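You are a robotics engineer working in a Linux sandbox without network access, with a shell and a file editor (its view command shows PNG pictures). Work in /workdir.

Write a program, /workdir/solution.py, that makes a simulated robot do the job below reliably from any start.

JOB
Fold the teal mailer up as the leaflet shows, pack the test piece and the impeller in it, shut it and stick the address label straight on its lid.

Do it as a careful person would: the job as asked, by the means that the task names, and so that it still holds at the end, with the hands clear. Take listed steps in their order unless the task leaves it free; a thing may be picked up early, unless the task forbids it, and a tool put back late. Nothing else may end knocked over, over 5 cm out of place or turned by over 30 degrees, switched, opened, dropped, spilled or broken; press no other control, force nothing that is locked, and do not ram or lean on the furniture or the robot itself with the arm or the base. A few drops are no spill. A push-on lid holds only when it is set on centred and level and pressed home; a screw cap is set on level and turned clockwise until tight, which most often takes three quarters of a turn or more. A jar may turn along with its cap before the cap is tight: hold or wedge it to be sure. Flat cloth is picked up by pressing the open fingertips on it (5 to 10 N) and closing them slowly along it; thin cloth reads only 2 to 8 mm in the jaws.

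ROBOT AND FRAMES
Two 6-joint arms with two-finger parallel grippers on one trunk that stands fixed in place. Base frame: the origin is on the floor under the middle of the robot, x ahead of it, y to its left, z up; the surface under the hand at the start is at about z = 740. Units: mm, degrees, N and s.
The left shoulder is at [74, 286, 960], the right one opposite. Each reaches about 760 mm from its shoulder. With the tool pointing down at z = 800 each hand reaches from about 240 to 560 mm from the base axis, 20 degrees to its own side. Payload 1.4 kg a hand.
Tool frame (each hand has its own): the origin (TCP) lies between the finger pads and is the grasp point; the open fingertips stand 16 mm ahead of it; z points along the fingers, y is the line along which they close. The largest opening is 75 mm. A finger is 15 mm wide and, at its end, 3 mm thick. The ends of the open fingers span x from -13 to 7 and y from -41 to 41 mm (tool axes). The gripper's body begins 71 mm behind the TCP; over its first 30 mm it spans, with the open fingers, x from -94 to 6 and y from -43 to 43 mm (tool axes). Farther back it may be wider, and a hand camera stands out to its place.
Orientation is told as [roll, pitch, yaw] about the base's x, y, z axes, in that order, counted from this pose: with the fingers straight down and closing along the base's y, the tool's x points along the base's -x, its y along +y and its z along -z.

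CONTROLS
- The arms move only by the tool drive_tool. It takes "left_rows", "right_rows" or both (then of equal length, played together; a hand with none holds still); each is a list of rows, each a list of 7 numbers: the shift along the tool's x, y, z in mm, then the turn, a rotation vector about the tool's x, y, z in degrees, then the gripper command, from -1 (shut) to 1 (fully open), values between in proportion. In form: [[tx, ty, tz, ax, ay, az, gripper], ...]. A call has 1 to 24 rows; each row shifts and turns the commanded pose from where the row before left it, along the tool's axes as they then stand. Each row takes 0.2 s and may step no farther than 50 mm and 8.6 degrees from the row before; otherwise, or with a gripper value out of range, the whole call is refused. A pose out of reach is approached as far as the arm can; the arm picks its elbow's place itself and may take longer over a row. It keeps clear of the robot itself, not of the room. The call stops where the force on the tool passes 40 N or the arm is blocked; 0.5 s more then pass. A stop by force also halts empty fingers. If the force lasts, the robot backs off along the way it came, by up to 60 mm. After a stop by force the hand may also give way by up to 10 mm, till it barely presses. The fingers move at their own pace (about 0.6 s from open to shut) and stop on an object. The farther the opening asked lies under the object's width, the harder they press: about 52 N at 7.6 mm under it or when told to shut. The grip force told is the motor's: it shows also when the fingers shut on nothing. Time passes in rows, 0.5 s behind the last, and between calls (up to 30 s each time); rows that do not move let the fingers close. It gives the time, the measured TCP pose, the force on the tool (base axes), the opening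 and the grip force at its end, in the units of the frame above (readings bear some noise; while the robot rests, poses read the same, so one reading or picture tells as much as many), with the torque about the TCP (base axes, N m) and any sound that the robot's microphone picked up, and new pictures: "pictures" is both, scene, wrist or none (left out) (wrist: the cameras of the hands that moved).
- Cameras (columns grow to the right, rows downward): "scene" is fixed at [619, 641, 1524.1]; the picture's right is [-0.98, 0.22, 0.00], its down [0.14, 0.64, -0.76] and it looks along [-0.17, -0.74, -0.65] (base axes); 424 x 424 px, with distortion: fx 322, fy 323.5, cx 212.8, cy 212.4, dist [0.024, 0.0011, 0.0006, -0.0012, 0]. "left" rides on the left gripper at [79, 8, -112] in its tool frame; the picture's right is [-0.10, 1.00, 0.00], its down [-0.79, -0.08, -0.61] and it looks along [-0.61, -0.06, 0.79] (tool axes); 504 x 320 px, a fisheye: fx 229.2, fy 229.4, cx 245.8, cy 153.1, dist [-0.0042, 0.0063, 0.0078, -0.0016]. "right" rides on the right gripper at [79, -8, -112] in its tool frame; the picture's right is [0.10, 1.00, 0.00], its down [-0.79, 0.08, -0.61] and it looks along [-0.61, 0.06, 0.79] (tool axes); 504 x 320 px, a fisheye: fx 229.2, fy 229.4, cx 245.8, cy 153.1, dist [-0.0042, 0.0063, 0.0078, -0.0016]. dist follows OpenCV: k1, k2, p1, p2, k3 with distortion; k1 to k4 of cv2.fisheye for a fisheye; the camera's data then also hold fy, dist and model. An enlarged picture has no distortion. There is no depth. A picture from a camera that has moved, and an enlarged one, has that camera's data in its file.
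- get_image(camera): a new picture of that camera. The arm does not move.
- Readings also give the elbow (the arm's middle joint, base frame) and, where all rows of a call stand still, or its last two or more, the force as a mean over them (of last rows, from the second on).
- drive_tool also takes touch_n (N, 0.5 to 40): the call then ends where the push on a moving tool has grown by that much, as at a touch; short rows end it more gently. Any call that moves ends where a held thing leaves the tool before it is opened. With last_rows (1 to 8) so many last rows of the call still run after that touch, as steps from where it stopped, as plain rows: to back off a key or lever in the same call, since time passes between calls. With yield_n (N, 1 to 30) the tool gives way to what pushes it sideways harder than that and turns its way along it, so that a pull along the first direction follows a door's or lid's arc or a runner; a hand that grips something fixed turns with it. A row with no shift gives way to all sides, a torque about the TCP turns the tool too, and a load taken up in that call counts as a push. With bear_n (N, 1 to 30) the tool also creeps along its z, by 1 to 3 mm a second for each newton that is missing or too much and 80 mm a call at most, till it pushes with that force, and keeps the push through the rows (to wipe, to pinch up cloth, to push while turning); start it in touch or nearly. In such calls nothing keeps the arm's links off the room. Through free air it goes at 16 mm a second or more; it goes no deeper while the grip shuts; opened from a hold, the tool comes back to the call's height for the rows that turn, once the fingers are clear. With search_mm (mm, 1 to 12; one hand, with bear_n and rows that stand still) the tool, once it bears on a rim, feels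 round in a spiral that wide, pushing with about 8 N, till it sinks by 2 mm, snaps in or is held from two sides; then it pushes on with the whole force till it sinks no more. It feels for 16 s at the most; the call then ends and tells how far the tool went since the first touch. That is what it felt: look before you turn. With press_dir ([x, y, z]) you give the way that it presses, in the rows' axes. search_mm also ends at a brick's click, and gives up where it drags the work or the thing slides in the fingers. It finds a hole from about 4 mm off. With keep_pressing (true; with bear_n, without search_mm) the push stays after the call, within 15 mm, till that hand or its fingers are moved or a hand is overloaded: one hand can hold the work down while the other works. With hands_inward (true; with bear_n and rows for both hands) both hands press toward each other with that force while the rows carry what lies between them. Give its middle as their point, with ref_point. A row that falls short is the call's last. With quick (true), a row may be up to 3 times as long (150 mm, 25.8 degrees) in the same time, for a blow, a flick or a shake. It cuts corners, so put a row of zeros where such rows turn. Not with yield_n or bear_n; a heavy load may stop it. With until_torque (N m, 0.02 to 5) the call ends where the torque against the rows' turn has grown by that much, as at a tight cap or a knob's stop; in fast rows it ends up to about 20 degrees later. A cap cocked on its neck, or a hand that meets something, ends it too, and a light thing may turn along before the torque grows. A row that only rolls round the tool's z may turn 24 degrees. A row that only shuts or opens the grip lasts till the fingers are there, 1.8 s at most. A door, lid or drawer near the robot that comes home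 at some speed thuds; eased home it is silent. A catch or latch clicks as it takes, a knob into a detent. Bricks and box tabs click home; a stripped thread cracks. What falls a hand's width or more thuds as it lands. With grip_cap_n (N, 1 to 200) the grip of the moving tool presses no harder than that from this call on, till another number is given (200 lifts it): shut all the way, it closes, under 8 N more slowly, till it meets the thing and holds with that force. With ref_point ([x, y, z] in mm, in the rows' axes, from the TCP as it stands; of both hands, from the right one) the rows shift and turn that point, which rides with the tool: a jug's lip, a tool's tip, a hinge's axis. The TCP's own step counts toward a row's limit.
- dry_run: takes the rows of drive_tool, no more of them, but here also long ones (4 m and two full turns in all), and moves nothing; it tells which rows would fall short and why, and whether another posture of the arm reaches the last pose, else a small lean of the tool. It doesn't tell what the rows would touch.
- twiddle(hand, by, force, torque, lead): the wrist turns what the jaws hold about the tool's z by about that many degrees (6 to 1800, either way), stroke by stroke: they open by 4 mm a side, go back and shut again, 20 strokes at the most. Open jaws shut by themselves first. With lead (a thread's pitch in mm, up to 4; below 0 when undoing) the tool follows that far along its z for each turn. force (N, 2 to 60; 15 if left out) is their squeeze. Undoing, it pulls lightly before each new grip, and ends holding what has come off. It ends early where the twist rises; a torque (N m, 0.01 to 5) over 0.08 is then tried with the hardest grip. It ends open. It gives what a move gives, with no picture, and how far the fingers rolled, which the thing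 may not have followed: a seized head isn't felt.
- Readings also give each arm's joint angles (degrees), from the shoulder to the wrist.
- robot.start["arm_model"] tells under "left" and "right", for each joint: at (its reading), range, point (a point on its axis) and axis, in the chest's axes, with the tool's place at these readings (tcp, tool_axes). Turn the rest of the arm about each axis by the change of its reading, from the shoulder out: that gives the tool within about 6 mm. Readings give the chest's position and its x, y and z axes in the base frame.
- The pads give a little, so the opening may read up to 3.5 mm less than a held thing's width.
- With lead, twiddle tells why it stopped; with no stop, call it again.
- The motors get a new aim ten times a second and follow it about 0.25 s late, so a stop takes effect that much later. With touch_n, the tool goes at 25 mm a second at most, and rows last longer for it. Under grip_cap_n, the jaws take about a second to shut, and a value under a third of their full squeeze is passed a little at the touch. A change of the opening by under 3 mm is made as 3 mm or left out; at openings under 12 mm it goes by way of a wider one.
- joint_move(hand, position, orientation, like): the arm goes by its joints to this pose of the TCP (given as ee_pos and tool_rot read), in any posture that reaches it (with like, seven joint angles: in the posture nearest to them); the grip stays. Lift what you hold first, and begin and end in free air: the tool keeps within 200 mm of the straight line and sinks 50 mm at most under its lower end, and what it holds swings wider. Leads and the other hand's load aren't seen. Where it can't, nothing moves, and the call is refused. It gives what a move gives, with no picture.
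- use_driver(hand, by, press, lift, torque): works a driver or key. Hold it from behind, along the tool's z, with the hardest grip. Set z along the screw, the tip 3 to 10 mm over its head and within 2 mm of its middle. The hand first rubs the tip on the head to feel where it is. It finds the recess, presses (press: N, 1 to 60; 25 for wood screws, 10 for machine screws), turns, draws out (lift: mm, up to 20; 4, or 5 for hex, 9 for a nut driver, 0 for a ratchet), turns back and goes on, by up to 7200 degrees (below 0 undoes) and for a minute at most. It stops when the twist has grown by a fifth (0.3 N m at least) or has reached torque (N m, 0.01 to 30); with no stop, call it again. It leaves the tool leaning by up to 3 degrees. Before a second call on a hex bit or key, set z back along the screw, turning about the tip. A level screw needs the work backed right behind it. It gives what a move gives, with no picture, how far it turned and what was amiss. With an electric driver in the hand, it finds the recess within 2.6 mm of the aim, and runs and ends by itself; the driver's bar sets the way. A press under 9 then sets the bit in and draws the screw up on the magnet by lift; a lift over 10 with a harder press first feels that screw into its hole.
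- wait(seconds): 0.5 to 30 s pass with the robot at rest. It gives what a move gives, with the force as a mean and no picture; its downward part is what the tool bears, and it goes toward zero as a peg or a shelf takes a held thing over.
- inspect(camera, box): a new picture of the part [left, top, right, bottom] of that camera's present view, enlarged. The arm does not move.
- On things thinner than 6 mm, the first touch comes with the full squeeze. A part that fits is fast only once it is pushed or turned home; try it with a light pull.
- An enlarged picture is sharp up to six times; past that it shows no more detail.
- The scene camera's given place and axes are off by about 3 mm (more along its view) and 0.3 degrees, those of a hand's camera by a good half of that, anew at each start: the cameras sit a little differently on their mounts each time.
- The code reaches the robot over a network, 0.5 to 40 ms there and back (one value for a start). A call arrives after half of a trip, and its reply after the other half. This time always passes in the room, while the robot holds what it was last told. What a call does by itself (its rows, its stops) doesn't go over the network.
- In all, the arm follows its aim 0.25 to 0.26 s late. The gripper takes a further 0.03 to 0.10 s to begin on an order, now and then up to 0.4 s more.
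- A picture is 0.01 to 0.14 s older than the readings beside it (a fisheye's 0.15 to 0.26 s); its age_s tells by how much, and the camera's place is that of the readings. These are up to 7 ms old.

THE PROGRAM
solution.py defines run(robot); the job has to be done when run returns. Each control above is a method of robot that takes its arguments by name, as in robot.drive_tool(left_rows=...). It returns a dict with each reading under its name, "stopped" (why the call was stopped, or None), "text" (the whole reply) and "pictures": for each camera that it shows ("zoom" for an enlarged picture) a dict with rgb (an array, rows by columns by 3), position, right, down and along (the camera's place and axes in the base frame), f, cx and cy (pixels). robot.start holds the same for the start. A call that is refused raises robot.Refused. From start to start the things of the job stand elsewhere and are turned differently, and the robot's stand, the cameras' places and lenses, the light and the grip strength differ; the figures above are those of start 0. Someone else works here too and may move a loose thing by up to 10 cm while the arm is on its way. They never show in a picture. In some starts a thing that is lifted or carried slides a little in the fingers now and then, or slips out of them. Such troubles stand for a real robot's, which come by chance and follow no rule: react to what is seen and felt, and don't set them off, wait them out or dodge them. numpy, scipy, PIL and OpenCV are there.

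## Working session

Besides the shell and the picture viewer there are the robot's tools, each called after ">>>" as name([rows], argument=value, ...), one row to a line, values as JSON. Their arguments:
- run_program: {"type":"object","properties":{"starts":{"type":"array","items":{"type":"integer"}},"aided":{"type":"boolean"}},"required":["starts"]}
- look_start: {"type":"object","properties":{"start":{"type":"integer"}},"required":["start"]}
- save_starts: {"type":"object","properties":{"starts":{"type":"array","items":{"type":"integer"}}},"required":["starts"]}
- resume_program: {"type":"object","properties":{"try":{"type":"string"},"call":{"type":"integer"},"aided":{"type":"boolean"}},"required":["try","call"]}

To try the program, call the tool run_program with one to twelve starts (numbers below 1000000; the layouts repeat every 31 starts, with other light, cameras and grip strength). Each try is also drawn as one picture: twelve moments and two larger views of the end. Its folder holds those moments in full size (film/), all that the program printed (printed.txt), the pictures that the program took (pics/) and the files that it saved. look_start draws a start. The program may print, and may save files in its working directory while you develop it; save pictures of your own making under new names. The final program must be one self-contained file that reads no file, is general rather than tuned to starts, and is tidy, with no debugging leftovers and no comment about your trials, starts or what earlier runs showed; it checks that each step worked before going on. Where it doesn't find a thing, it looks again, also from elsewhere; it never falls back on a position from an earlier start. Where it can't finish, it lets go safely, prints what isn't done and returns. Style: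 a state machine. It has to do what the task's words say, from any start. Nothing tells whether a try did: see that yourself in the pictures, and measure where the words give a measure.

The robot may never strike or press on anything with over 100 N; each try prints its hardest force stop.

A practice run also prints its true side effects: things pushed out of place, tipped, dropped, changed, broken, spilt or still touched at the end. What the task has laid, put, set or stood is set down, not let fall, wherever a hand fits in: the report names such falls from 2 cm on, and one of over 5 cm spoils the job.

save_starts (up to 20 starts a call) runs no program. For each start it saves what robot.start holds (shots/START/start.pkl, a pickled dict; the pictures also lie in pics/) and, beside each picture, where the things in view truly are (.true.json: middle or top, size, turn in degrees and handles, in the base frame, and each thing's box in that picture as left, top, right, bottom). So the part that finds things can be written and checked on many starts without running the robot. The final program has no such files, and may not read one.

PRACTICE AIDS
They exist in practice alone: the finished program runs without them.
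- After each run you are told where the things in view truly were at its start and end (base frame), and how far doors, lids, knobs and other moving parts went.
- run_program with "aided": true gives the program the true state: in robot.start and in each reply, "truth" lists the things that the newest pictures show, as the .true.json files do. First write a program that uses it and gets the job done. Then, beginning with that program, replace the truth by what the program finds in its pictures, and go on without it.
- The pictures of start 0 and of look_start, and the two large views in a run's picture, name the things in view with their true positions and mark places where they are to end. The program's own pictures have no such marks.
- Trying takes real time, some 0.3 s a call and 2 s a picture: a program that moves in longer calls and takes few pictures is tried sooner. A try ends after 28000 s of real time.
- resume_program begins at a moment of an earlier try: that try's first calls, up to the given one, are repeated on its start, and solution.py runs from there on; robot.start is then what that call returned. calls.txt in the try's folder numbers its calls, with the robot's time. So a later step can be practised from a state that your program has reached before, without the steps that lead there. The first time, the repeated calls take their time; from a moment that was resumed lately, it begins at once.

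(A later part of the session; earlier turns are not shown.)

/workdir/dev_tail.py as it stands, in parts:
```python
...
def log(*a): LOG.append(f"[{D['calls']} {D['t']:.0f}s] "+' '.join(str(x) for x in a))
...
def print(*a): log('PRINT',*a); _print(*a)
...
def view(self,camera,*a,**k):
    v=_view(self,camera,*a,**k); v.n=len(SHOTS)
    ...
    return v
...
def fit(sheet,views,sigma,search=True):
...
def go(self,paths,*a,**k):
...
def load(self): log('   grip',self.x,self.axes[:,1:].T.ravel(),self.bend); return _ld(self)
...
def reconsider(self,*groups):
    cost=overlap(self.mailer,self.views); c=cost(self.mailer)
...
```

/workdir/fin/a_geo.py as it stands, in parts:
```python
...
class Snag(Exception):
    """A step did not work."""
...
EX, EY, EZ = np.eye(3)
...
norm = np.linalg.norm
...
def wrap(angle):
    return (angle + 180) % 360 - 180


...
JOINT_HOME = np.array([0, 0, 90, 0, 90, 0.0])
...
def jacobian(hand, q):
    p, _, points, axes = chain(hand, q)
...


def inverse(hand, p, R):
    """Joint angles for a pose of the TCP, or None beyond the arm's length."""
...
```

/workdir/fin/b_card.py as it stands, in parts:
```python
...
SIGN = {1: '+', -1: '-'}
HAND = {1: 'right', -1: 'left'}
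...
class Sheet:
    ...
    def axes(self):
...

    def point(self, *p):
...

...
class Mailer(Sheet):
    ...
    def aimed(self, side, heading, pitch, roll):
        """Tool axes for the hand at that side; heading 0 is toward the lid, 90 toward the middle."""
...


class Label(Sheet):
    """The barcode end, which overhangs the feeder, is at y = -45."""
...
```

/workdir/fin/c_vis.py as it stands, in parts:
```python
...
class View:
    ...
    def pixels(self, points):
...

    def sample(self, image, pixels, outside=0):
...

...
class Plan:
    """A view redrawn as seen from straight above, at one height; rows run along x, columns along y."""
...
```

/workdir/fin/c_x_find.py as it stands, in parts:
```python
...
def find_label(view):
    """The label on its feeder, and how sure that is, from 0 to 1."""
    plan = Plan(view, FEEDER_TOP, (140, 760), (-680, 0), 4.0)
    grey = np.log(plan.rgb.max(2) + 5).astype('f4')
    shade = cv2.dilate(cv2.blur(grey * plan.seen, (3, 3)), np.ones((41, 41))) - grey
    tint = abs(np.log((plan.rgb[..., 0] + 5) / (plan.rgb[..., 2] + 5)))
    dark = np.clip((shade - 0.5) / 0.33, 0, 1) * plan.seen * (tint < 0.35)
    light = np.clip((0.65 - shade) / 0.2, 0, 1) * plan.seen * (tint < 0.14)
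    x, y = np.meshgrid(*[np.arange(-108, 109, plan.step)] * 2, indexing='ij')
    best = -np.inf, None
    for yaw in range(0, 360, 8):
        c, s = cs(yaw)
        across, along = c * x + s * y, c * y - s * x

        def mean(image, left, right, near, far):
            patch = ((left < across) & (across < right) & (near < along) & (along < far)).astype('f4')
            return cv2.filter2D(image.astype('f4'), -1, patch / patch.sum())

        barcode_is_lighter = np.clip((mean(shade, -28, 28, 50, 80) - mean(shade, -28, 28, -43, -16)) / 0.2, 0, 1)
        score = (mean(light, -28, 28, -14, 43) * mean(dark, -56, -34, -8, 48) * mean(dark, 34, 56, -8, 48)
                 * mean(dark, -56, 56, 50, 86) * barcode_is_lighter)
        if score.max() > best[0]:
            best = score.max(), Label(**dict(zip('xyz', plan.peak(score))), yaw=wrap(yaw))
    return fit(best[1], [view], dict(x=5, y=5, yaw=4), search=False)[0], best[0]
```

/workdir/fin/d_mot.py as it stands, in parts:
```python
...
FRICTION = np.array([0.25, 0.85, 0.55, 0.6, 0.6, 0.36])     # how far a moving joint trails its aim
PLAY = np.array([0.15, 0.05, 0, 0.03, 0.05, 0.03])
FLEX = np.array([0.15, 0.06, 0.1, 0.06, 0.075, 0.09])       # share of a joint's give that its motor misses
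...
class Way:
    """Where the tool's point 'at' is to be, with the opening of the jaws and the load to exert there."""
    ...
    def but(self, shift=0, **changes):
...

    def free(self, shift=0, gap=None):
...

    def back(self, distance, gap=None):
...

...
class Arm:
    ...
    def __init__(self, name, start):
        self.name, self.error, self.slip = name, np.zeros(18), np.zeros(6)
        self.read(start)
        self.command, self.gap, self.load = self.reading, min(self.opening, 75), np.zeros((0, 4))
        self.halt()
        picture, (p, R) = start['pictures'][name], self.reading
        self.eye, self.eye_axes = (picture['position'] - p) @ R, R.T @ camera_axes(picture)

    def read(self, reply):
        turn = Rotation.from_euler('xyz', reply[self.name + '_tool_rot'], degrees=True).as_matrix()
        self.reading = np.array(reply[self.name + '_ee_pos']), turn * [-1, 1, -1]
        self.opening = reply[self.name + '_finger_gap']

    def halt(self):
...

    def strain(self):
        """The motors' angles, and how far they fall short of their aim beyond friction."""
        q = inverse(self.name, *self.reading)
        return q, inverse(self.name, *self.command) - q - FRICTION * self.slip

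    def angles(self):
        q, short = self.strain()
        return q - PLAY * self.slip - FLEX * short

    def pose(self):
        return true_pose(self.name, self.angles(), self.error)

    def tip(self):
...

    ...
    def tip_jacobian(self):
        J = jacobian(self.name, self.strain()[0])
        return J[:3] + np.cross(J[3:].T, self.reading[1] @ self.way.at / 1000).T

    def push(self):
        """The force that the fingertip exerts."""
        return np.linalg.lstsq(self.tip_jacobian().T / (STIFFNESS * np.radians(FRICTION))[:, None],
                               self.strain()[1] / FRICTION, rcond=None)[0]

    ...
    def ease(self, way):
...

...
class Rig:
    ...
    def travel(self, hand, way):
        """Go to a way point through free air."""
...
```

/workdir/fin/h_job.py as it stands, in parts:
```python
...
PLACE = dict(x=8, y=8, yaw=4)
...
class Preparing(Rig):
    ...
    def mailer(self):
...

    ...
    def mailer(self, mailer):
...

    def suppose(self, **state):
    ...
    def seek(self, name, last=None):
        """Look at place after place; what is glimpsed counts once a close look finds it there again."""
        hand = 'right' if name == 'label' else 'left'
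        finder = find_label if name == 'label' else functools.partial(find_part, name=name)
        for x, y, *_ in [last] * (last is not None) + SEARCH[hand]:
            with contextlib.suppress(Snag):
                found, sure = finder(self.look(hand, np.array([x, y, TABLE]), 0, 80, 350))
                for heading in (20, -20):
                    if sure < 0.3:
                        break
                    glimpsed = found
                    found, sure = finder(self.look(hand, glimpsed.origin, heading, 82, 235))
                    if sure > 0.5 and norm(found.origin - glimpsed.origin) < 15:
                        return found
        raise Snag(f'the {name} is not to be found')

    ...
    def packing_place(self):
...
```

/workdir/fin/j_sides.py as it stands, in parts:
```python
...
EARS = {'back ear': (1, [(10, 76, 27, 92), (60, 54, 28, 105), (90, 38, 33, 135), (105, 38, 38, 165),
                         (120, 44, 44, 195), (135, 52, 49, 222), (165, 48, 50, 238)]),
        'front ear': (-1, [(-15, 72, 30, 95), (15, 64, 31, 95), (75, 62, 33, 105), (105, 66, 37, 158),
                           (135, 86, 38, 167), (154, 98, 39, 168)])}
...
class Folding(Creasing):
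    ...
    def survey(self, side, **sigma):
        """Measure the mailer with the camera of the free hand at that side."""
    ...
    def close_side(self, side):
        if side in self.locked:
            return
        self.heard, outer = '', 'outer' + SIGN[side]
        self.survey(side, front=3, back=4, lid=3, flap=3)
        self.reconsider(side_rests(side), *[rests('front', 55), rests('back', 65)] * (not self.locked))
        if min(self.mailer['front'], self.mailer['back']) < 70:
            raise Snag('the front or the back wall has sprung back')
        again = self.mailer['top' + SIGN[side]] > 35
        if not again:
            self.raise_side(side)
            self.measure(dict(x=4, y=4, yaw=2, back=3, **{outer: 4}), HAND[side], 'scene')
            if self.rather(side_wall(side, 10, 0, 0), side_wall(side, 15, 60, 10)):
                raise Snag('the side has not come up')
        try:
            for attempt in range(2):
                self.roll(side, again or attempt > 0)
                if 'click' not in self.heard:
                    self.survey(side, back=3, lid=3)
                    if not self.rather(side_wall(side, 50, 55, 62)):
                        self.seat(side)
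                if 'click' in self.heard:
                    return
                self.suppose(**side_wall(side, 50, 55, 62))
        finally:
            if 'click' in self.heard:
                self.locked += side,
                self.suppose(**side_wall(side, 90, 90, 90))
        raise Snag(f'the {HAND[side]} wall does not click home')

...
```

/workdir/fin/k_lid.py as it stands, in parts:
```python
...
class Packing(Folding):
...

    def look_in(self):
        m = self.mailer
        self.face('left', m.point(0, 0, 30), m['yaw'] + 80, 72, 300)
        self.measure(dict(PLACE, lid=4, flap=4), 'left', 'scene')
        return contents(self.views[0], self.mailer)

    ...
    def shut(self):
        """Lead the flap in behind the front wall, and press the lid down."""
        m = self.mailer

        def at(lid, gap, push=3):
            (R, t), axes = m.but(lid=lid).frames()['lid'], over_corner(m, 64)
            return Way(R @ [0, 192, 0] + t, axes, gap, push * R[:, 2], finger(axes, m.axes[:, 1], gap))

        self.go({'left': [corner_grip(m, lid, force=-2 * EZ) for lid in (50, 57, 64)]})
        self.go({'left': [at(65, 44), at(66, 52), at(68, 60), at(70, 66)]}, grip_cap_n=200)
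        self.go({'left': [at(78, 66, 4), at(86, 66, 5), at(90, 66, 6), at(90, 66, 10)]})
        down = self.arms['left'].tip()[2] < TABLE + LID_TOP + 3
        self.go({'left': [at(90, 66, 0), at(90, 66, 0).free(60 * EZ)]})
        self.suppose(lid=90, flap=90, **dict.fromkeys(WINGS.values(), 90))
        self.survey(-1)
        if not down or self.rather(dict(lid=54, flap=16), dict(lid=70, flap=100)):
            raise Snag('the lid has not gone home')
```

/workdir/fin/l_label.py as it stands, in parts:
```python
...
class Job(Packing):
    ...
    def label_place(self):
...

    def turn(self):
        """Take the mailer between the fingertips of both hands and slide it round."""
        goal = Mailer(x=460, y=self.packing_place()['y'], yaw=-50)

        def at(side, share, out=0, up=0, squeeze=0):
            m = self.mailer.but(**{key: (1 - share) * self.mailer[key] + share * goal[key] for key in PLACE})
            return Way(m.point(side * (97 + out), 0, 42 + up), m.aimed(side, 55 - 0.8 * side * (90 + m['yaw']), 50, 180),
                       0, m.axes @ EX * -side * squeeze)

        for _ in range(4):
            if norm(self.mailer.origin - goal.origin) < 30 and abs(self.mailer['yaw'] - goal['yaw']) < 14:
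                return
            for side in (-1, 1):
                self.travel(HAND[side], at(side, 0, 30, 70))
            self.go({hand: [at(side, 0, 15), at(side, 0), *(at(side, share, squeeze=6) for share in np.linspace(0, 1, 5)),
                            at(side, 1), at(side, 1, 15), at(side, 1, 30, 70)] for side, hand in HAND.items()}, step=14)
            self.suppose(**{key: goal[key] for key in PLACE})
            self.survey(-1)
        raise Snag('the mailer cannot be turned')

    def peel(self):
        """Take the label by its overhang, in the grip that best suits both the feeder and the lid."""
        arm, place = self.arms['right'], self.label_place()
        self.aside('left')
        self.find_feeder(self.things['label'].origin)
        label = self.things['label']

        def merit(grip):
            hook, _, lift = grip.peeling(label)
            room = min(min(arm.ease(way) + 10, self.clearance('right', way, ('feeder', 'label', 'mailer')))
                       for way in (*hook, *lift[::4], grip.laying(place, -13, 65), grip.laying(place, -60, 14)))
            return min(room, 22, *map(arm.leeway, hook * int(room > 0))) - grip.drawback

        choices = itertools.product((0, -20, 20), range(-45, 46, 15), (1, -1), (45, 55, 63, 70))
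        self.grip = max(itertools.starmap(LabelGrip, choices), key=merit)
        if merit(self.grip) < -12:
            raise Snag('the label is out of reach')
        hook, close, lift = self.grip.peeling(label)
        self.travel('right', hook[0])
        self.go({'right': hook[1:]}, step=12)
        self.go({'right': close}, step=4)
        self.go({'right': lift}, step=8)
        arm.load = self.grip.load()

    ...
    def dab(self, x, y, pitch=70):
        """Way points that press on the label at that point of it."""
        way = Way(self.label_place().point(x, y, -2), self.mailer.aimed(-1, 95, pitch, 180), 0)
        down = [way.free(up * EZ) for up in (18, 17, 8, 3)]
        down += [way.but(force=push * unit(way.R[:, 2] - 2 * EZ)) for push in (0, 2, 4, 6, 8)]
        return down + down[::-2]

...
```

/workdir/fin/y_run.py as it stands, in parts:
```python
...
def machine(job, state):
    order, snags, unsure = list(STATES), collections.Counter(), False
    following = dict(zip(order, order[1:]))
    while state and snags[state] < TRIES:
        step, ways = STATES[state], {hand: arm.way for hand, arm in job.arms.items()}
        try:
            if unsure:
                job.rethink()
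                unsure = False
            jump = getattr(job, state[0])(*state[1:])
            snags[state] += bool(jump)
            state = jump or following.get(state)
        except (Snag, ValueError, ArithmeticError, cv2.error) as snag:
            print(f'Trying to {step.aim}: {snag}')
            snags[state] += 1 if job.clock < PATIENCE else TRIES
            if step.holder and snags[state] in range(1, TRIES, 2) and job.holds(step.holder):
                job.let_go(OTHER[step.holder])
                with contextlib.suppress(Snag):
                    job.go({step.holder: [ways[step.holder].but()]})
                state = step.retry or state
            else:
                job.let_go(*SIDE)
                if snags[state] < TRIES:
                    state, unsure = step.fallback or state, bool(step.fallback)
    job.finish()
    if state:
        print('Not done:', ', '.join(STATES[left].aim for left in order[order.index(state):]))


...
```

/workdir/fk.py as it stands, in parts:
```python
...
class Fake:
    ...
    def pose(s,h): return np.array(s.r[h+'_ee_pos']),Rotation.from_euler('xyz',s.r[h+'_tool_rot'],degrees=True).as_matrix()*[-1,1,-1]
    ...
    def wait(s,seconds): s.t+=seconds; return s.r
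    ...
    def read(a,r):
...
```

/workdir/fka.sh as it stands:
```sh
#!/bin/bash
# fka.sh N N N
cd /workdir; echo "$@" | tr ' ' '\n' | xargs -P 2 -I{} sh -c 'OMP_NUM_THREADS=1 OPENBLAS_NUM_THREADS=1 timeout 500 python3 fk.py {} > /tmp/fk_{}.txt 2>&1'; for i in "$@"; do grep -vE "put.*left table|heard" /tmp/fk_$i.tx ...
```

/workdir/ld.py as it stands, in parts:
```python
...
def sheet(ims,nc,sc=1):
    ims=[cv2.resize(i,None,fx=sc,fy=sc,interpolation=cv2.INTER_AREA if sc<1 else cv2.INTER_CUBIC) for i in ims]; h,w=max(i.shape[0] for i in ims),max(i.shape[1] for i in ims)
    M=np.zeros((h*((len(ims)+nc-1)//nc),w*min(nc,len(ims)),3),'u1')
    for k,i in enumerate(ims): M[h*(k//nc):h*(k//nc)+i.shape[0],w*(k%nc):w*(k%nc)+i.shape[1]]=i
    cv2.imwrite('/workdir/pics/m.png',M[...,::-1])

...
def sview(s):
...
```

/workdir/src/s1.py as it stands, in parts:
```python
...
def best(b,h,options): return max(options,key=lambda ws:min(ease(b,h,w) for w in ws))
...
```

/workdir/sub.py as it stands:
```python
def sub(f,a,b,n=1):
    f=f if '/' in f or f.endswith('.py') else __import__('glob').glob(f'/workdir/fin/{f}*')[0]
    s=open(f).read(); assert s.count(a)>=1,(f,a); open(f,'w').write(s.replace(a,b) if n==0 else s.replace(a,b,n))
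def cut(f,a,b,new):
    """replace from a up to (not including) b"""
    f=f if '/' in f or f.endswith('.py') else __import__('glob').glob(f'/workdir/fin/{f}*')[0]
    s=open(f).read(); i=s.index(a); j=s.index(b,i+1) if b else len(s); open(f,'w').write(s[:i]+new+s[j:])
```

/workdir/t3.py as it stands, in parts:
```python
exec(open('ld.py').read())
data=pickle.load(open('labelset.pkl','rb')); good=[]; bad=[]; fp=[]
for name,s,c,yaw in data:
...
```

```bash
cd /workdir && cat > t3b.py <<'E'
exec(open('ld.py').read())
data=pickle.load(open('labelset.pkl','rb')); ims=[]
for name,s,c,yaw in data:
    v=sview(s); d=round(norm(v.eye-c))
    if (name[-3:],d) in (('101',291),('111',512),('112',309),('112',277),('117',238),('107',332)):
        L,sc=find_label(v); T=Label(x=c[0],y=c[1],z=815,yaw=yaw)
        plan=Plan(v,815,(c[0]-150,c[0]+150),(c[1]-150,c[1]+150),1.0)
        im=np.ascontiguousarray(np.clip(plan.rgb,0,255).astype('u1'))
        for lab,col in ((T,(0,255,0)),(L,(255,0,0))):
            p=lab.point(0,70,0)-c; cv2.circle(im,(int(p[1]+150),int(p[0]+150)),5,col,2)
        cv2.putText(im,f'{name[-3:]} {d} {sc:.2f}',(3,15),0,0.5,(255,255,0),1)
        ims.append(im[:300,:300])
cv2.imwrite('pics/m.png',np.vstack([np.hstack(ims[:3]),np.hstack(ims[3:6])])[...,::-1])
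E
python3 t3b.py
```

```text
(no output)
```

View /workdir/pics/m.png

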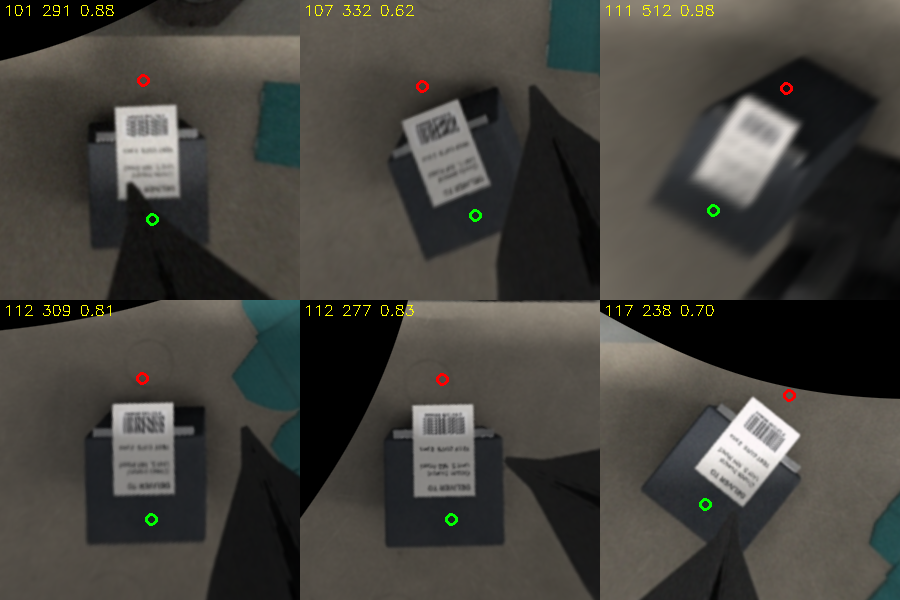

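```bash
cd /workdir && cp fin_bak_1/c_x_find.py fin/c_x_find.py && python3 mk.py && cat > t3c.py <<'E'
exec(open('ld.py').read())
data=pickle.load(open('labelset.pkl','rb')); out=[]
for name,s,c,yaw in data:
    v=sview(s); T=Label(x=c[0],y=c[1],z=815,yaw=yaw)
    px=v.pixels(np.array([T.point(x,y,0) for x in (-30,30) for y in (-45,45)]))
    if not np.all((px>0)&(px<[504,320])): continue
    T,_,seen=fit(T,[v],dict(x=5,y=5,yaw=4),search=False)
    if seen<0.5: continue
    def m(img,a,b): return v.sample(img,v.pixels(np.array([T.point(x,y,0) for x in range(-20,21,4) for y in range(a,b,2)])))
    g=np.log(v.rgb.max(2)+5.).astype('f4'); w=np.log((v.rgb[...,0]+5.)/(v.rgb[...,2]+5.)).astype('f4')
    out.append((name[-3:],round(norm(v.eye-c)),round(float(np.median(m(g,18,35))-np.median(m(g,-34,-17))),2),round(float(np.median(m(w,-80,-50))-np.median(m(w,50,80))),2)))
print(len(out)); print(sorted(out,key=lambda o:o[2])[:12]); print(sorted(out,key=lambda o:o[3])[:12]); print(np.median([o[2:] for o in out],0)); print(sorted(out,key=lambda o:o[2]+o[3])[:6])
E
time python3 t3c.py
```

```text
2353 lines
96
[('106', 337, -1.5, 0.1), ('110', 296, -0.01, 0.14), ('111', 282, 0.06, 0.28), ('111', 512, 0.08, -0.04), ('117', 339, 0.09, 0.18), ('117', 357, 0.09, 0.28), ('112', 309, 0.1, 0.31), ('101', 337, 0.11, 0.25), ('117', 238, 0.11, 0.29), ('117', 379, 0.11, 0.26), ('117', 311, 0.12, 0.27), ('117', 237, 0.12, 0.28)]
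[('111', 512, 0.08, -0.04), ('t38', 465, 0.13, 0.0), ('t93', 628, 0.17, -0.0), ('t73', 403, 0.2, 0.06), ('t53', 269, 0.26, 0.08), ('t71', 279, 0.29, 0.09), ('135', 399, 0.19, 0.09), ('t96', 268, 0.32, 0.09), ('109', 267, 0.3, 0.09), ('t65', 233, 0.19, 0.1), ('106', 337, -1.5, 0.1), ('t58', 346, 0.24, 0.11)]
[0.3 0.2]
[('106', 337, -1.5, 0.1), ('111', 512, 0.08, -0.04), ('t38', 465, 0.13, 0.0), ('110', 296, -0.01, 0.14), ('t93', 628, 0.17, -0.0), ('t73', 403, 0.2, 0.06)]
real	0m20.400s
user	0m20.430s
sys	0m0.168s
```

```bash
cd /workdir && python3 - <<'E'
exec(open('sub.py').read())
sub('c_x','''    return fit(best[1], [view], dict(x=5, y=5, yaw=4), search=False)[0], best[0]
''','''    label = fit(best[1], [view], dict(x=5, y=5, yaw=4), search=False)[0]

    def tone(channel, near, far):
        points = np.array([label.point(x, y, 0) for x in range(-20, 21, 4) for y in range(near, far, 2)])
        return np.log(np.median(view.sample(view.rgb[..., channel], view.pixels(points))) + 5)

    # The barcode is darker than the address, and the table beyond it is warmer than the feeder.
    forward = tone(1, 18, 35) - tone(1, -34, -17) + tone(0, -80, -50) - tone(2, -80, -50) - tone(0, 50, 80) + tone(2, 50, 80)
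    return label if forward > 0 else label.but(yaw=wrap(label['yaw'] + 180)), best[0]
''')
sub('h_job','''                    if sure > 0.5 and norm(found.origin - glimpsed.origin) < 15:
''','''                    if sure > 0.5 and norm(found.origin - glimpsed.origin) < 15:
''')
sub('d_mot','''        q = inverse(self.name, *self.reading)
        return q, inverse(self.name, *self.command) - q - FRICTION * self.slip
''','''        q, aim = inverse(self.name, *self.reading), inverse(self.name, *self.command)
        return q, np.zeros(6) if aim is None else aim - q - FRICTION * self.slip
''')
sub('y_run','except (Snag, ValueError, ArithmeticError, cv2.error) as snag:','except (Snag, ValueError, TypeError, ArithmeticError, cv2.error) as snag:')
E
python3 mk.py; (python3 t3.py > /tmp/t3.txt 2>&1 &) ; sed -n 100,146p fin/a_geo.py; sed -n 179,219p fin/a_geo.py; cat fin/i_crease.py; grep -n "Traceback" -A22 runs/*start117*/printed.txt | tail -30
```

```text
2361 lines
                    if value < least:
                        x, least = trial, value
                        break
            if least == before:
                break
    return x, least


# --------------------------------------------------------------- arm model

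JOINT_LOW = np.array([-148, -88, 2, -88, 2, -118.0])
JOINT_HIGH = np.array([173, 118, 175, 88, 178, 118.0])
JOINT_HOME = np.array([0, 0, 90, 0, 90, 0.0])

# The arm's bulk as capsules: link, both ends in the link's axes, radius.
CAPSULES = np.array([
    [0, -250, 0, 0, 0, 0, 0, 44],                                               # upper arm
    [1, -183, -31, 44, -25, 8, 5, 39], [1, 7, -13, -1, 11, 10, -9, 39],         # forearm
    [2, -62, 2, -7, -20, 1, 69, 33], [2, -2, 0, 35, 5, 1, 71, 31],              # wrist
    [3, -6, 2, -8, 12, 0, -1, 32], [4, -42, -4, -100, -44, -9, -162, 27],       # gripper
    [4, -92, -36, -80, -92, 36, -80, 5], [4, -6, -45, -73, 2, 36, -77, 3],      # rail
    [4, 56, -3, -114, 97, 8, -120, 9],                                          # camera
    [4, 4, 3, 14, 3, 14, -55, 3], [4, -2, 3, 14, -97, 23, -55, 3],              # fingers
    [4, 4, -3, 14, 3, -14, -55, 3], [4, -2, -3, 14, -97, -23, -55, 3]], float)
RADII = CAPSULES[:, 7]


def chain(hand, q):
    """TCP, tool axes, and a point and the axis of each joint, at joint angles q."""
    s = SIDE[hand]
    points = np.array([[x, 300 * s, z] for x, z in (
        (60, 919.1), (80, 960), (80, 1224), (325, 1284), (399, 1284), (434.3, 1284), (565.3, 1240))])
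    axes = np.array([-s * EZ, EY, EY, EY, s * EZ, -s * EX])
    R = rot(EY, 90)
    for i, angle in enumerate(q - JOINT_HOME):
        turn = rot(axes[i], angle)
        points[i + 1:] = (points[i + 1:] - points[i]) @ turn.T + points[i]
        axes[i + 1:] = axes[i + 1:] @ turn.T
        R = turn @ R
    return points[6], R, points[:6], axes


def jacobian(hand, q):
    p, _, points, axes = chain(hand, q)
    return np.vstack([np.cross(axes, p - points).T / 1000, axes.T])



def true_inverse(hand, p, R, error):
    foot, lean = np.array([60, 300 * SIDE[hand], 900]), from_vector(error[9:12])
    q = inverse(hand, lean.T @ (p - foot - error[6:9]) + foot, lean.T @ R)
    return None if q is None else q - error[:6]


def bulk(hand, q, gap, error, count=8):
    """The arm as balls: their centres and radii."""
    p, R, points, axes = chain(hand, q + error[:6])
    links = [frame(np.cross(along, axes[1]), along) for along in np.diff(points[1:], axis=0)]
    link = CAPSULES[:, 0].astype(int)
    origins, turns = np.array([*points[[2, 3, 4, 4]], p])[link], np.array([*links, R])[link]
    ends = CAPSULES[:, 1:7].reshape(-1, 2, 3).copy()
    ends[9, :, 1] *= SIDE[hand]
    ends[10:, :, 1] += np.sign(ends[10:, :, 1]) * gap / 2
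    local = ends[:, :1] + (ends[:, 1:] - ends[:, :1]) * np.linspace(0, 1, count)[:, None]
    centres = (origins[:, None] + np.einsum('kij,knj->kni', turns, local)).reshape(-1, 3)
    foot = np.array([60, 300 * SIDE[hand], 900])
    return (centres - foot) @ from_vector(error[9:12]).T + foot + error[6:9], np.repeat(RADII, count)


class Block:
    """An upright block between two corners, given in axes turned by yaw about its origin."""

    def __init__(self, low, high, origin=NOUGHT, yaw=0):
        self.low, self.high, self.origin, self.yaw = np.array(low), np.array(high), origin, yaw

    def distance(self, points):
        p = (points - self.origin) @ rot(EZ, self.yaw)
        beyond = np.maximum(self.low - p, p - self.high)
        return norm(np.maximum(beyond, 0), axis=-1) + np.minimum(beyond.max(-1), 0)


ROOM = {'trunk': Block((-100, -440, 770), (162, 440, 880)),
        'left shoulder': Block((0, 240, 880), (130, 360, 1010)),
        'right shoulder': Block((0, -360, 880), (130, -240, 1010)),
        'table': Block((0, -2000, 0), (2000, 2000, TABLE)),
        'easel': Block((750, -2000, 0), (2000, 2000, 2000))}


# ------------------------------------------- the job: front and back wall

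GRIP_X = 30


def front_grip(m, angle, down=0, torque=0, reared=0, force=NOUGHT, depth=22, under=0):
    """The left hand holding the front wall at angle to the table, with the floor reared about the back crease."""
    (c, s), (cr, sr) = cs(angle), cs(reared)
    tip = m.point(GRIP_X, 56.5 - 113 * cr - depth * c + under * s, 1.5 + 113 * sr + depth * s + under * c)
    return Way(tip, pointing(m['yaw'] + 90, angle, 90), force=m.axes @ force - down * EZ, torque=-torque * m.axes[:, 0])


def back_pin(m):
    """The right hand's fingertips on the flat back wall."""
    return Way(m.point(GRIP_X, 90, 3), pointing(m['yaw'] - 100, 42, -90))


class Creasing(Preparing):
    """Bends the front and the back wall till they stay up."""

    def holds(self, hand):
        return 1 < self.arms[hand].opening < 16

    def holds_card(self, hand, what):
        if not 1 < self.arms[hand].opening < 9:
            raise Snag(f'the {what} is not in the {hand} jaws')

    def rear_up(self):
        """With the back wall pinned, a finger pushes on the front edge and carries it up."""
        m, R = self.mailer, pointing(self.mailer['yaw'] + 90, 85, 90)
        pin = back_pin(m)

        def at(y, z, along=0, up=0):
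            return Way(m.point(GRIP_X, y, z), R, 40, m.axes @ [0, along, up], finger(R, -m.axes[:, 1], 40))

        self.travel('left', at(-135, 60))
        self.travel('right', pin.free(70 * EZ, 0))
        self.go({'right': [pin.free(10 * EZ), pin, pin.but(force=-14 * EZ)],
                 'left': [at(-127, 8), at(-126, 0), at(-126, 0, 0, -3)]})
        self.go({'left': [at(-120, 0, 3, -3), at(-120, 0, 6, -3)]}, step=3)
        path = []
        for angle in (2, 5, 10, 15, 20, 25, 30, 35, 40):
            (c, s), lift = cs(angle), 0.3 + crease_moment(angle, 182) / 0.177
            path.append(at(56.5 - 175 * c, 175 * s, 5 * c + lift * s, lift * c - 5 * s))
        self.go({'left': [*path, at(-125, 175 * s), at(-150, 175 * s)]}, step=15)

    def rear_floor(self):
        """Take the reared front wall, bend the back crease with it, and bring the floor down again."""
        m, R = self.mailer, pointing(self.mailer['yaw'] + 90, 25, 90)
        under = [Way(m.point(GRIP_X, y, z), R, 50, at=finger(R, -EZ, 50))
                 for y, z in ((-150, 70), (-135, 12), (-110, 15), (-75, 30))]
        self.go({'left': under}, turn=8)
        self.go({'left': [front_grip(m, 27, reared=12, under=16).but(gap=0), front_grip(m, 27, reared=12, under=6),
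                          *front_grip(m, 27, reared=14).jaws(0)]})
        self.holds_card('left', 'front wall')

        def reared(angle, push):
            c, s = cs(angle)
            return front_grip(m, angle + 10, 0, 0.1, angle, (0, push * s + 0.1 * angle * c, push * c - 0.1 * angle * s))

        self.go({'left': [reared(angle, (crease_moment(angle, 182) - 0.1) / 0.113) for angle in range(20, 91, 10)]})
        self.wait(2)
        self.go({'left': [reared(70, 2), reared(50, 0).free()]})
        pin = back_pin(m)
        self.go({'right': [pin, pin.free(30 * EZ), Way(m.point(GRIP_X, 345, 130), pin.R)]}, step=40)
        self.go({'left': [front_grip(m, 42, reared=25)]})
        self.suppose(back=50)

    def take_front(self):
        """The left hand takes the front wall; one that has been bent before stands high enough for that."""
        m = self.mailer
        if m['back'] < 30:
            self.rear_up()
            self.rear_floor()
        else:
            angle = max(m['front'], 27)
            path = [front_grip(m, angle, depth=depth, under=depth * np.radians(m['front'] - angle))
                    for depth in (115, 75, 45, 22)]
            self.travel('left', path[0].free(30 * EZ, 20))
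            self.go({'left': [*path, *path[-1].jaws(0)]})
        self.go({'left': [front_grip(m, 35, 3), front_grip(m, 35, 10, 0.15)]})
        self.holds_card('left', 'front wall')
        self.suppose(front=35)

    def bend_back(self, most):
        """Push the back wall over to that angle while the left hand holds the front wall."""
        m = self.mailer

        def at(angle, pitch, more=0):
            c, s = cs(angle)
            push = min(crease_moment(angle, 182), 0.0065 * max(0, angle - 45)) * 850 / 54 + more
            return Way(m.point(GRIP_X, 56.5 + 54 * c + 4 * s, 1.5 + 54 * s - 4 * c), pointing(m['yaw'] - 90, pitch, -90),
                       0, m.axes @ [0, -push * s, push * c])

        path = [at(angle, pitch) for angle, pitch in ((45, 18), (60, 18), (75, 18), (90, 18), (105, 22), (120, 32),
                                                      (135, 46))] + [at(most, most - 90, 8)]
        self.travel('right', path[0].free(m.axes @ [0, 150, 90], 0))
        self.go({'right': [path[0].free(m.axes @ [0, 12, 4])]}, step=30)
        self.go({'right': path, 'left': [front_grip(m, 35, 12, 0.15, force=-0.3 * EY * (way.force @ m.axes))
                                         for way in path]}, step=10)
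        slid = (self.arms['left'].tip() - front_grip(m, 35).tip) @ m.axes[:, 1] * m.axes[:, 1]
        self.press_on('right', unit(path[-1].force), path[-1].tip + slid, 28)
        self.wait(5)
        self.go({'right': [path[-2], at(110, 30).free(), at(80, 25).free(), at(80, 25).free(m.axes @ [0, 60, 30])],
                 'left': [front_grip(m, 35, 8)]}, step=15)
        self.suppose(back=88, **{'back ear' + sign: -32 for sign in SIGN.values()})

    def crease_back(self):
        for most in (150, 155, 158):
            self.face('right', self.mailer.point(0, 60, 50), 50, 45, 330)
            self.measure(dict(PLACE, back=10, lid=3, flap=3, front=4), 'right', 'left', 'scene')
            if self.mailer['back'] > 76:
                return
            self.bend_back(most)
        raise Snag('the back wall does not stay up')

    def bring_round(self):
        """Bend the front wall, and turn the mailer by it till the lid is at the far side."""
        m, goal = self.mailer, self.folding_place()
        self.aside('right')
        self.go({'left': [front_grip(m, angle, 6, 0.7 * crease_moment(angle, 182)) for angle in range(45, 96, 10)]})
        self.wait(1)
        shift, turn = goal.origin + [25, -25, 0] - m.origin, wrap(goal['yaw'] - 22 - m['yaw'])
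        places = [m.but(x=m['x'] + share * shift[0], y=m['y'] + share * shift[1], yaw=m['yaw'] + share * turn, front=52)
                  for share in np.linspace(0, 1, 7)]
        self.go({'left': [front_grip(place, 62, 3, 0.05) for place in places]}, turn=7)
        self.holds_card('left', 'front wall')
        self.mailer, way = places[-1], front_grip(places[-1], 52)
        self.go({'left': [way, *way.jaws(40, 2), way.back(70)]})
```

```bash
cd /workdir && grep -n "reading\|strain" dev_tail.py fk.py ld.py fin/*.py | grep -v d_mot | head; sed -n 1,200p dev_tail.py | cut -c1-220 | head -150; cat /tmp/t3.txt
```

```text
dev_tail.py:131:            calls,a,d=min((pickle.loads(zlib.decompress(base64.b64decode(b))) for b in blobs),key=lambda x:norm(np.r_[x[2]['arms']['left'].reading[0],x[2]['arms']['right'].reading[0]]-here))
fk.py:39:    Arm.angles=lambda a:getattr(a,'angles_wanted',None) if hasattr(a,'angles_wanted') else inverse(a.name,*a.reading)
ld.py:13:def reading(r,h): return np.array(r[h+'_ee_pos']),Rotation.from_euler('xyz',r[h+'_tool_rot'],degrees=True).as_matrix()@np.diag([-1.,1,-1])


# ================= development harness =================
import pickle,base64,traceback,time,zlib,sys
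np.set_printoptions(precision=1,suppress=True,linewidth=220)
TRUE={'front':'front wall','back':'back wall','lid':'lid','flap':'tuck flap'}
for _n,_s in (('+','right '),('-','left ')):
    TRUE.update({k+_n:_s+v for k,v in {'front ear':'front ear','back ear':'back ear','outer':'outer wall','top':'wall top','inner':'inner wall','wing':'lid wing'}.items()})
COUNT={}; JOINTS=[]; TRUTH={}; FRESH=set(); SHOTS=[]; MARKS={}; LOG=[]; D=dict(calls=0,t=0,state='')
def log(*a): LOG.append(f"[{D['calls']} {D['t']:.0f}s] "+' '.join(str(x) for x in a))
_print=print
def print(*a): log('PRINT',*a); _print(*a)
def _note(r):
    for t in r.get('truth') or []: k=t['name'].replace('teal mailer ',''); TRUTH[k]=t; FRESH.add(k)
_call=Rig.call
def call(self,name,**k):
    D['calls']+=1; D.setdefault('t0',D['t'])
    if any(x.startswith('T') and D['t']-D['t0']>int(x[1:]) for x in INJECT): raise KeyboardInterrupt
    if name=='drive_tool': FRESH.clear()
    r=_call(self,name,**k); _note(r); D['t']=r.get('time_s',D['t'])
    if r.get('heard'): log('heard',r['heard'])
    if r.get('stopped') and 'as was asked' not in r['stopped']: log('STOP',r['stopped'][:90])
    if any('reach' in k for k in r): log('SHORT',[r[k] for k in r if 'reach' in k])
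    return r
Rig.call=call
_view=Rig.view
def view(self,camera,*a,**k):
    v=_view(self,camera,*a,**k); v.n=len(SHOTS)
    SHOTS.append(dict(pic={**v.picture,'rgb':cv2.imencode('.png',v.picture['rgb'])[1]},eye=v.eye,axes=v.axes,hidden=cv2.imencode('.png',v.hidden)[1],name=camera,state=D['state'],call=D['calls'],truth={k:TRUTH[k] for k in
        q={h:a.angles() for h,a in self.arms.items()},pose={h:a.pose() for h,a in self.arms.items()},gap={h:a.opening for h,a in self.arms.items()},mailer=self.things['mailer'].state if 'mailer' in self.things else None)
    return v
Rig.view=view
def truth_line(m):
    t=TRUTH.get('teal mailer'); out=''
    if t and 'teal mailer' in FRESH: out=f"box {t['centre'][0]:.0f},{t['centre'][1]:.0f},{t['yaw']:.0f} tilt {t['tilt']} err {m['x']-t['centre'][0]:.1f},{m['y']-t['centre'][1]:.1f},{wrap(m['yaw']-t['yaw']):.1f} "
    return out+' '.join(f"{k.replace(' ear','E').replace('ront','').replace('ack','')}={m[k]:.0f}"+(f"/{TRUTH[v]['now']:.0f}" if v in FRESH else '') for k,v in TRUE.items() if abs(m[k])>2.5 or (v in FRESH and abs(TRUTH[v
def show(job,hand,tag=''):
    a=job.arms[hand]; m=job.mailer; M=m.axes; p=a.tip()
    log('   ',tag,hand[0],'tip',(p-m.origin)@M,'err',(p-a.way.tip)@M,'push',a.push()@M,'gap',a.opening)
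_fit=fit
def fit(sheet,views,sigma,search=True):
    out=_fit(sheet,views,sigma,search)
    if D['state']!='calibrate' and isinstance(sheet,Mailer):
        log('   fit',[getattr(v,'n',0) for v in views],f'seen {out[2]:.2f}',truth_line(out[0])); SHOTS[-1]['fit']=out[0].state
        for v in views: SHOTS[v.n]['fit']=out[0].state
    if isinstance(sheet,Label) and D['state'] in('aim_label','smooth'):
        L=out[0]; t=TRUTH.get('address label'); x=TRUTH.get('teal mailer')
        log('   label fit',f'seen {out[2]:.2f}',L.origin,f"yaw {L['yaw']:.1f} pitch {L['pitch']:.0f}",t and f"true {t['centre']} {t['yaw']} {t['tilt']} {t['foot_top_z']} in box {rot(EZ,-x['yaw'])@(np.array(t['centre'])-x
        for v in views: SHOTS[v.n]['label']=L.state
    return out
_play=Rig.play
def play(self,steps,**k):
    try:
        _play(self,steps,**k)
        for h in steps: a=self.arms[h]; JOINTS.append((D['state'],D['calls'],h,a.angles_wanted,a.angles()-a.angles_wanted,a.slip,steps[h][-1][1],a.tip()-a.way.tip,traceback.extract_stack()[-2].name))
    except Snag: log('   stopped at',{h:a.angles() for h,a in self.arms.items()}); raise
Rig.play=play
_rg=Rig.regain
def regain(self): log('   regain',traceback.extract_stack()[-2].name); _rg(self)
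Rig.regain=regain
_go=Rig.go
def go(self,paths,*a,**k):
    f=traceback.extract_stack()[-2]
    COUNT[f.name]=COUNT.get(f.name,0)+1
    if f'{f.name}@{COUNT[f.name]}' in INJECT: raise KeyboardInterrupt
    for key,extra in ((f'{f.name}#{COUNT[f.name]}',0),(f'{f.name}#{COUNT[f.name]}!',1)):
        if key in INJECT:
            if extra: self.let_go(*SIDE)
            raise Snag('injected '+key)
    if f.name in SLOW or f'{f.name}:{f.lineno}' in SLOW:
        for i in range(max(map(len,paths.values()))):
            _go(self,{h:[p[min(i,len(p)-1)]] for h,p in paths.items()},*a,**k)
            for h in paths: show(self,h,f'{f.name}:{f.lineno}.{i}')
            for c in CAMS: self.view(c,self.mailer.point(0,20,40),200)
            log('      shot',len(SHOTS)-1,truth_line(self.mailer))
        return
    try: _go(self,paths,*a,**k)
    finally:
        f=traceback.extract_stack()[-2]
        for h in paths: show(self,h,f'{f.name}:{f.lineno}')
        if 'P'+f.name in INJECT and not sys.exc_info()[0]: self.view('scene',self.mailer.point(0,20,40),200); log('      shot',len(SHOTS)-1,truth_line(self.mailer))
Rig.go=go
_ld=LabelGrip.load
def load(self): log('   grip',self.x,self.axes[:,1:].T.ravel(),self.bend); return _ld(self)
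LabelGrip.load=load
_ro=Job.rather
def rather(self,*states):
    cost=overlap(self.mailer,self.views); log('   rather',[round(cost(self.mailer.but(**s))-cost(self.mailer)) for s in states]); return _ro(self,*states)
Job.rather=rather
_rc=Job.reconsider
def reconsider(self,*groups):
    cost=overlap(self.mailer,self.views); c=cost(self.mailer)
    log('   reconsider',' | '.join(f"{list(g[0])[0]} "+' '.join(f'{round(cost(self.mailer.but(**s))-c)}' for s in g) for g in groups)); return _rc(self,*groups)
Job.reconsider=reconsider
if 'drag' in INJECT:
    _pk=Job.park
    def park(self):
        if 'd' not in COUNT:
            COUNT['d']=1
            for n in PARTS[::-1]: self.drag(n); self.part(n)
        return _pk(self)
    Job.park=park
_seek=Job.seek
def seek(self,name,*a):
    f=_seek(self,name,*a); t=TRUTH.get(name.replace('label','address label'))
    if t: log('   seek',name,f.origin,'err',f.origin[:2]-t['centre'][:2],'yaw',round(f['yaw'] if name=='label' else f.yaw),t['yaw'])
    return f
Job.seek=seek
def _wrap(name):
    f=getattr(Job,name)
    def g(self,*a,**k):
        if D['state']: return f(self,*a,**k)
        D['state']=name; key=name+''.join(str(x) for x in a).replace(' ',''); MARKS.setdefault(key+('' if key not in MARKS else '_%d'%sum(k.startswith(key) for k in MARKS)),pickle.dumps((D['calls'],a,{k:v for k,v in self
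        if key==STOP: raise KeyboardInterrupt
        try: return f(self,*a,**k)
        finally:
            D['state']=''
            if 'mailer' in self.things: log('   end',f'cpu {time.process_time()-t:.0f}',truth_line(self.mailer))
    setattr(Job,name,g)
for _n in {s[0] for s in STATES}|{'rethink'}: _wrap(_n)
import types
_m=types.ModuleType('devsol'); sys.modules['devsol']=_m
for _c in [c for c in list(globals().values()) if isinstance(c,type) and c.__module__==Rig.__module__]: _c.__module__='devsol'; setattr(_m,_c.__name__,_c)
_run=run
def run(robot):
    _note(robot.start)
    try:
        if RESUME:
            key,blobs=RESUME; D['t']=robot.start['time_s']
            here=np.r_[robot.start['left_ee_pos'],robot.start['right_ee_pos']]
            calls,a,d=min((pickle.loads(zlib.decompress(base64.b64decode(b))) for b in blobs),key=lambda x:norm(np.r_[x[2]['arms']['left'].reading[0],x[2]['arms']['right'].reading[0]]-here))
            job=Job.__new__(Job); job.__dict__.update(d); job.robot=robot; D['calls']=calls
            for a in job.arms.values():
                if not hasattr(a,'step'): a.step=(a.angles(),a.way.wrench(),a.gap)
            job.clock=D['t']; job.tried=d.get('tried',collections.Counter())
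            if 'packed' not in d: job.packed=set()
            if 'label_home' not in d and 'label' in job.things: job.label_home=job.things['label'].origin
            if 'locked' not in d: job.locked=tuple(s for s in (1,-1) if 'mailer' in job.things and job.mailer['top'+SIGN[s]]==90)
            machine(job,[s for s in STATES if ''.join(map(str,s)).replace(' ','')==key][0])
        else: _run(robot)
    except KeyboardInterrupt: pass
    except Exception: print(" | ".join(l.strip() for l in traceback.format_exc().split("\n") if "^^" not in l)[-420:])
    open('log.txt','w').write('\n'.join(LOG)+'\n'); pickle.dump(JOINTS,open('joints.pkl','wb')); pickle.dump(MARKS,open('marks.pkl','wb')); pickle.dump(SHOTS,open('shots.pkl','wb'))
```

```bash
cd /workdir && python3 - <<'E'
exec(open('sub.py').read())
# robust motor angles
sub('d_mot','''        self.name, self.error, self.slip = name, np.zeros(18), np.zeros(6)
''','''        self.name, self.error, self.slip, self.motors = name, np.zeros(18), np.zeros(6), JOINT_HOME
''')
sub('d_mot','''        self.opening = reply[self.name + '_finger_gap']
''','''        self.opening, q = reply[self.name + '_finger_gap'], inverse(self.name, *self.reading)
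        self.motors = self.motors if q is None else q
''')
cut('d_mot','    def strain(self):','    def pose(self):','''    def strain(self):
        """How far the motors fall short of their aim, beyond friction."""
        aim = inverse(self.name, *self.command)
        return np.zeros(6) if aim is None else aim - self.motors - FRICTION * self.slip

    def angles(self):
        return self.motors - PLAY * self.slip - FLEX * self.strain()

''')
sub('d_mot','jacobian(self.name, self.strain()[0])','jacobian(self.name, self.motors)')
sub('d_mot','self.strain()[1] / FRICTION','self.strain() / FRICTION')
sub('y_run','except (Snag, ValueError, TypeError, ArithmeticError, cv2.error) as snag:','except (Snag, ValueError, ArithmeticError, cv2.error) as snag:')
# ears
sub('j_sides','''        self.wait(2)
        self.go({hand: [at(angles[-1] - 6).free(), at(angles[-1]).back(105)]})
        self.suppose(**{name: 90})
''','''        self.wait(2)
        short = side * (self.arms[hand].tip() - at(angles[-1]).tip) @ m.axes[:, 0]
        self.go({hand: [at(angles[-1] - 6).free(), at(angles[-1]).back(105)]})
        self.suppose(**{name: 90 if short < 12 else 45})

    def doubt_ears(self, side):
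        """Take it that the ears stand out, till a picture shows that they are in."""
        self.suppose(**{ear + SIGN[side]: min(self.mailer[ear + SIGN[side]], 45) for ear in EARS})
''')
sub('j_sides','''                raise Snag('the side has not come up')
''','''                self.doubt_ears(side)
                raise Snag('the side has not come up')
''')
sub('j_sides','''        again = self.mailer['top' + SIGN[side]] > 35
''','''        again = min(self.mailer[outer], self.mailer['top' + SIGN[side]]) > 35
''')
# slide to any place
s=open('fin/l_label.py').read(); i=s.index('    def turn(self):'); j=s.index('    def peel(self):')
open('fin/l_label.py','w').write(s[:i]+'''    def turn(self):
        self.slide(Mailer(x=460, y=self.packing_place()['y'], yaw=-50))

'''+s[j:])
sub('k_lid','''    def look_in(self):
''','''    def slide(self, goal):
        """Take the mailer between the fingertips of both hands and slide it, unless it lies near that place."""
        def at(side, share, out=0, up=0, squeeze=0):
            m = self.mailer.but(**{key: (1 - share) * self.mailer[key] + share * goal[key] for key in PLACE})
            return Way(m.point(side * (97 + out), 0, 42 + up), m.aimed(side, 55 - 0.8 * side * (90 + m['yaw']), 50, 180),
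                       0, m.axes @ EX * -side * squeeze)

        for _ in range(4):
            self.suppose(yaw=wrap(self.mailer['yaw']))
            if norm(self.mailer.origin - goal.origin) < 30 and abs(self.mailer['yaw'] - goal['yaw']) < 14:
                return
            for side in (-1, 1):
                self.travel(HAND[side], at(side, 0, 30, 70))
            self.go({hand: [at(side, 0, 15), at(side, 0), *(at(side, share, squeeze=6) for share in np.linspace(0, 1, 5)),
                            at(side, 1), at(side, 1, 15), at(side, 1, 30, 70)] for side, hand in HAND.items()}, step=14)
            self.suppose(**{key: goal[key] for key in PLACE})
            self.survey(-1)
        raise Snag('the mailer cannot be slid to its place')

    def look_in(self):
''')
sub('k_lid','''        m = self.mailer
        if m['lid'] > 80:
            return 'turn',
''','''        if self.mailer['lid'] > 80:
            return 'turn',
        self.slide(self.packing_place())
        m = self.mailer
''')
sub('k_lid','''        """Lead the flap in behind the front wall, and press the lid down."""
        m = self.mailer
''','''        """Lead the flap in behind the front wall, and press the lid down."""
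        self.views = [self.view('scene', self.mailer.point(0, 30, 40))]
        found, _, seen = fit(self.mailer, self.views, dict(x=15, y=15, yaw=5, lid=8))
        if seen > 0.5 and norm(found.origin - self.mailer.origin) > 8:
            self.reconsider([found.state])
        m = self.mailer
''')
sub('k_lid','''for lid in (50, 57, 64)]})''','''for lid in np.linspace(m['lid'], 64, 4)[1:]]})''')
sub('l_label','''        way = Way(self.label_place().point(x, y, -2), self.mailer.aimed(-1, 95, pitch, 180), 0)
''','''        way = max((Way(self.label_place().point(x, y, -2), self.mailer.aimed(-1, 95, pitch - less, 180), 0)
                   for less in (0, 10, 20)), key=lambda way: min(self.arms['left'].ease(way.free(58 * EZ)), 5))
''')
E
grep -n "strain" fin/*.py; sed -i 's/^            job.clock=D\[.t.\]; /            for a in job.arms.values(): a.motors=inverse(a.name,*a.reading)\n&/' dev_tail.py; python3 mk.py; cat /tmp/t3.txt; grep -n "def wrap" -A3 fin/a_geo.py; grep -h "^\[.*end .*box" runs/105*/log.txt | grep -o "box [0-9,-]*" | head -0; for d in runs/105*; do grep -A3 "== fold_wings" $d/log.txt | grep -m1 -o "box [0-9,-]*"; done | tr '\n' ' '
```

```text
fin/d_mot.py:66:    def strain(self):
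fin/d_mot.py:72:        return self.motors - PLAY * self.slip - FLEX * self.strain()
fin/d_mot.py:93:                               self.strain() / FRICTION, rcond=None)[0]
2376 lines
42:def wrap(angle):
43-    return (angle + 180) % 360 - 180
44-
45-
box 410,56,-92 box 406,63,-93 box 405,62,-91 box 410,59,-92 box 401,57,-92 box 413,58,-91 box 405,62,-92 box 410,61,-91 box 403,61,-92 box 403,63,-92 
```

```bash
cd /workdir && python3 - <<'E'
exec(open('sub.py').read())
sub('k_lid','''            self.suppose(yaw=wrap(self.mailer['yaw']))
''','')
E
python3 mk.py; ./fka.sh 1 16; cat /tmp/t3.txt
```

```text
2375 lines
--- 1 robot 564 cpu 60 calls 208
[181 483s]   ! peel 2087 right feeder -2
[183 490s]    grip 0 [ 0. -0.  1.  0.  1.  0.] 55
[186 498s]   ! stick 2126 arms 8
--- 16 robot 570 cpu 63 calls 212
[185 487s]   ! peel 2087 right feeder -2
[187 495s]    grip 0 [ 0. -0.  1.  0.  1.  0.] 55
[190 503s]   ! stick 2126 arms 8
95 close min [(0.51, 't65'), (0.63, 't98'), (0.64, '113'), (0.65, '112'), (0.65, 't98')] far min [(0.19, '105'), (0.35, '103'), (0.36, '119'), (0.55, '123'), (0.58, '103')]
bad [('t38', 0.28, 348, 63, 386), ('t38', 0.52, 373, 61, 461), ('t38', 0.53, 440, 53, 465), ('t38', 0.43, 390, 80, 527), ('t58', 0.05, 13, 156, 346), ('t58', 0.3, 362, 92, 427), ('t73', 0.22, 14, 18, 317), ('t73', 0.4, 249, 83, 373), ('101', 0.19, 34, 52, 346), ('101', 0.56, 9, 28, 337), ('105', 0.28, 401, 113, 415), ('106', 0.01, 329, 47, 337), ('106', 0.09, 333, 31, 408), ('106', 0.76, 296, 24, 299), ('106', 0.15, 347, 31, 407), ('107', 0.63, 16, 3, 332), ('135', 0.17, 18, 17, 315), ('135', 0.32, 257, 54, 372), ('t93', 0.0, 260, 180, 330), ('t93', 0.41, 517, 52, 392), ('110', 0.17, 28, 13, 296), ('110', 0.05, 386, 14, 344), ('110', 0.22, 7, 38, 344), ('111', 0.35, 185, 121, 347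), ('111', 0.31, 329, 119, 340)]
fp [0.0, 0.0, 0.01, 0.35, 0.44, 0.64, 0.67, 0.77]
```

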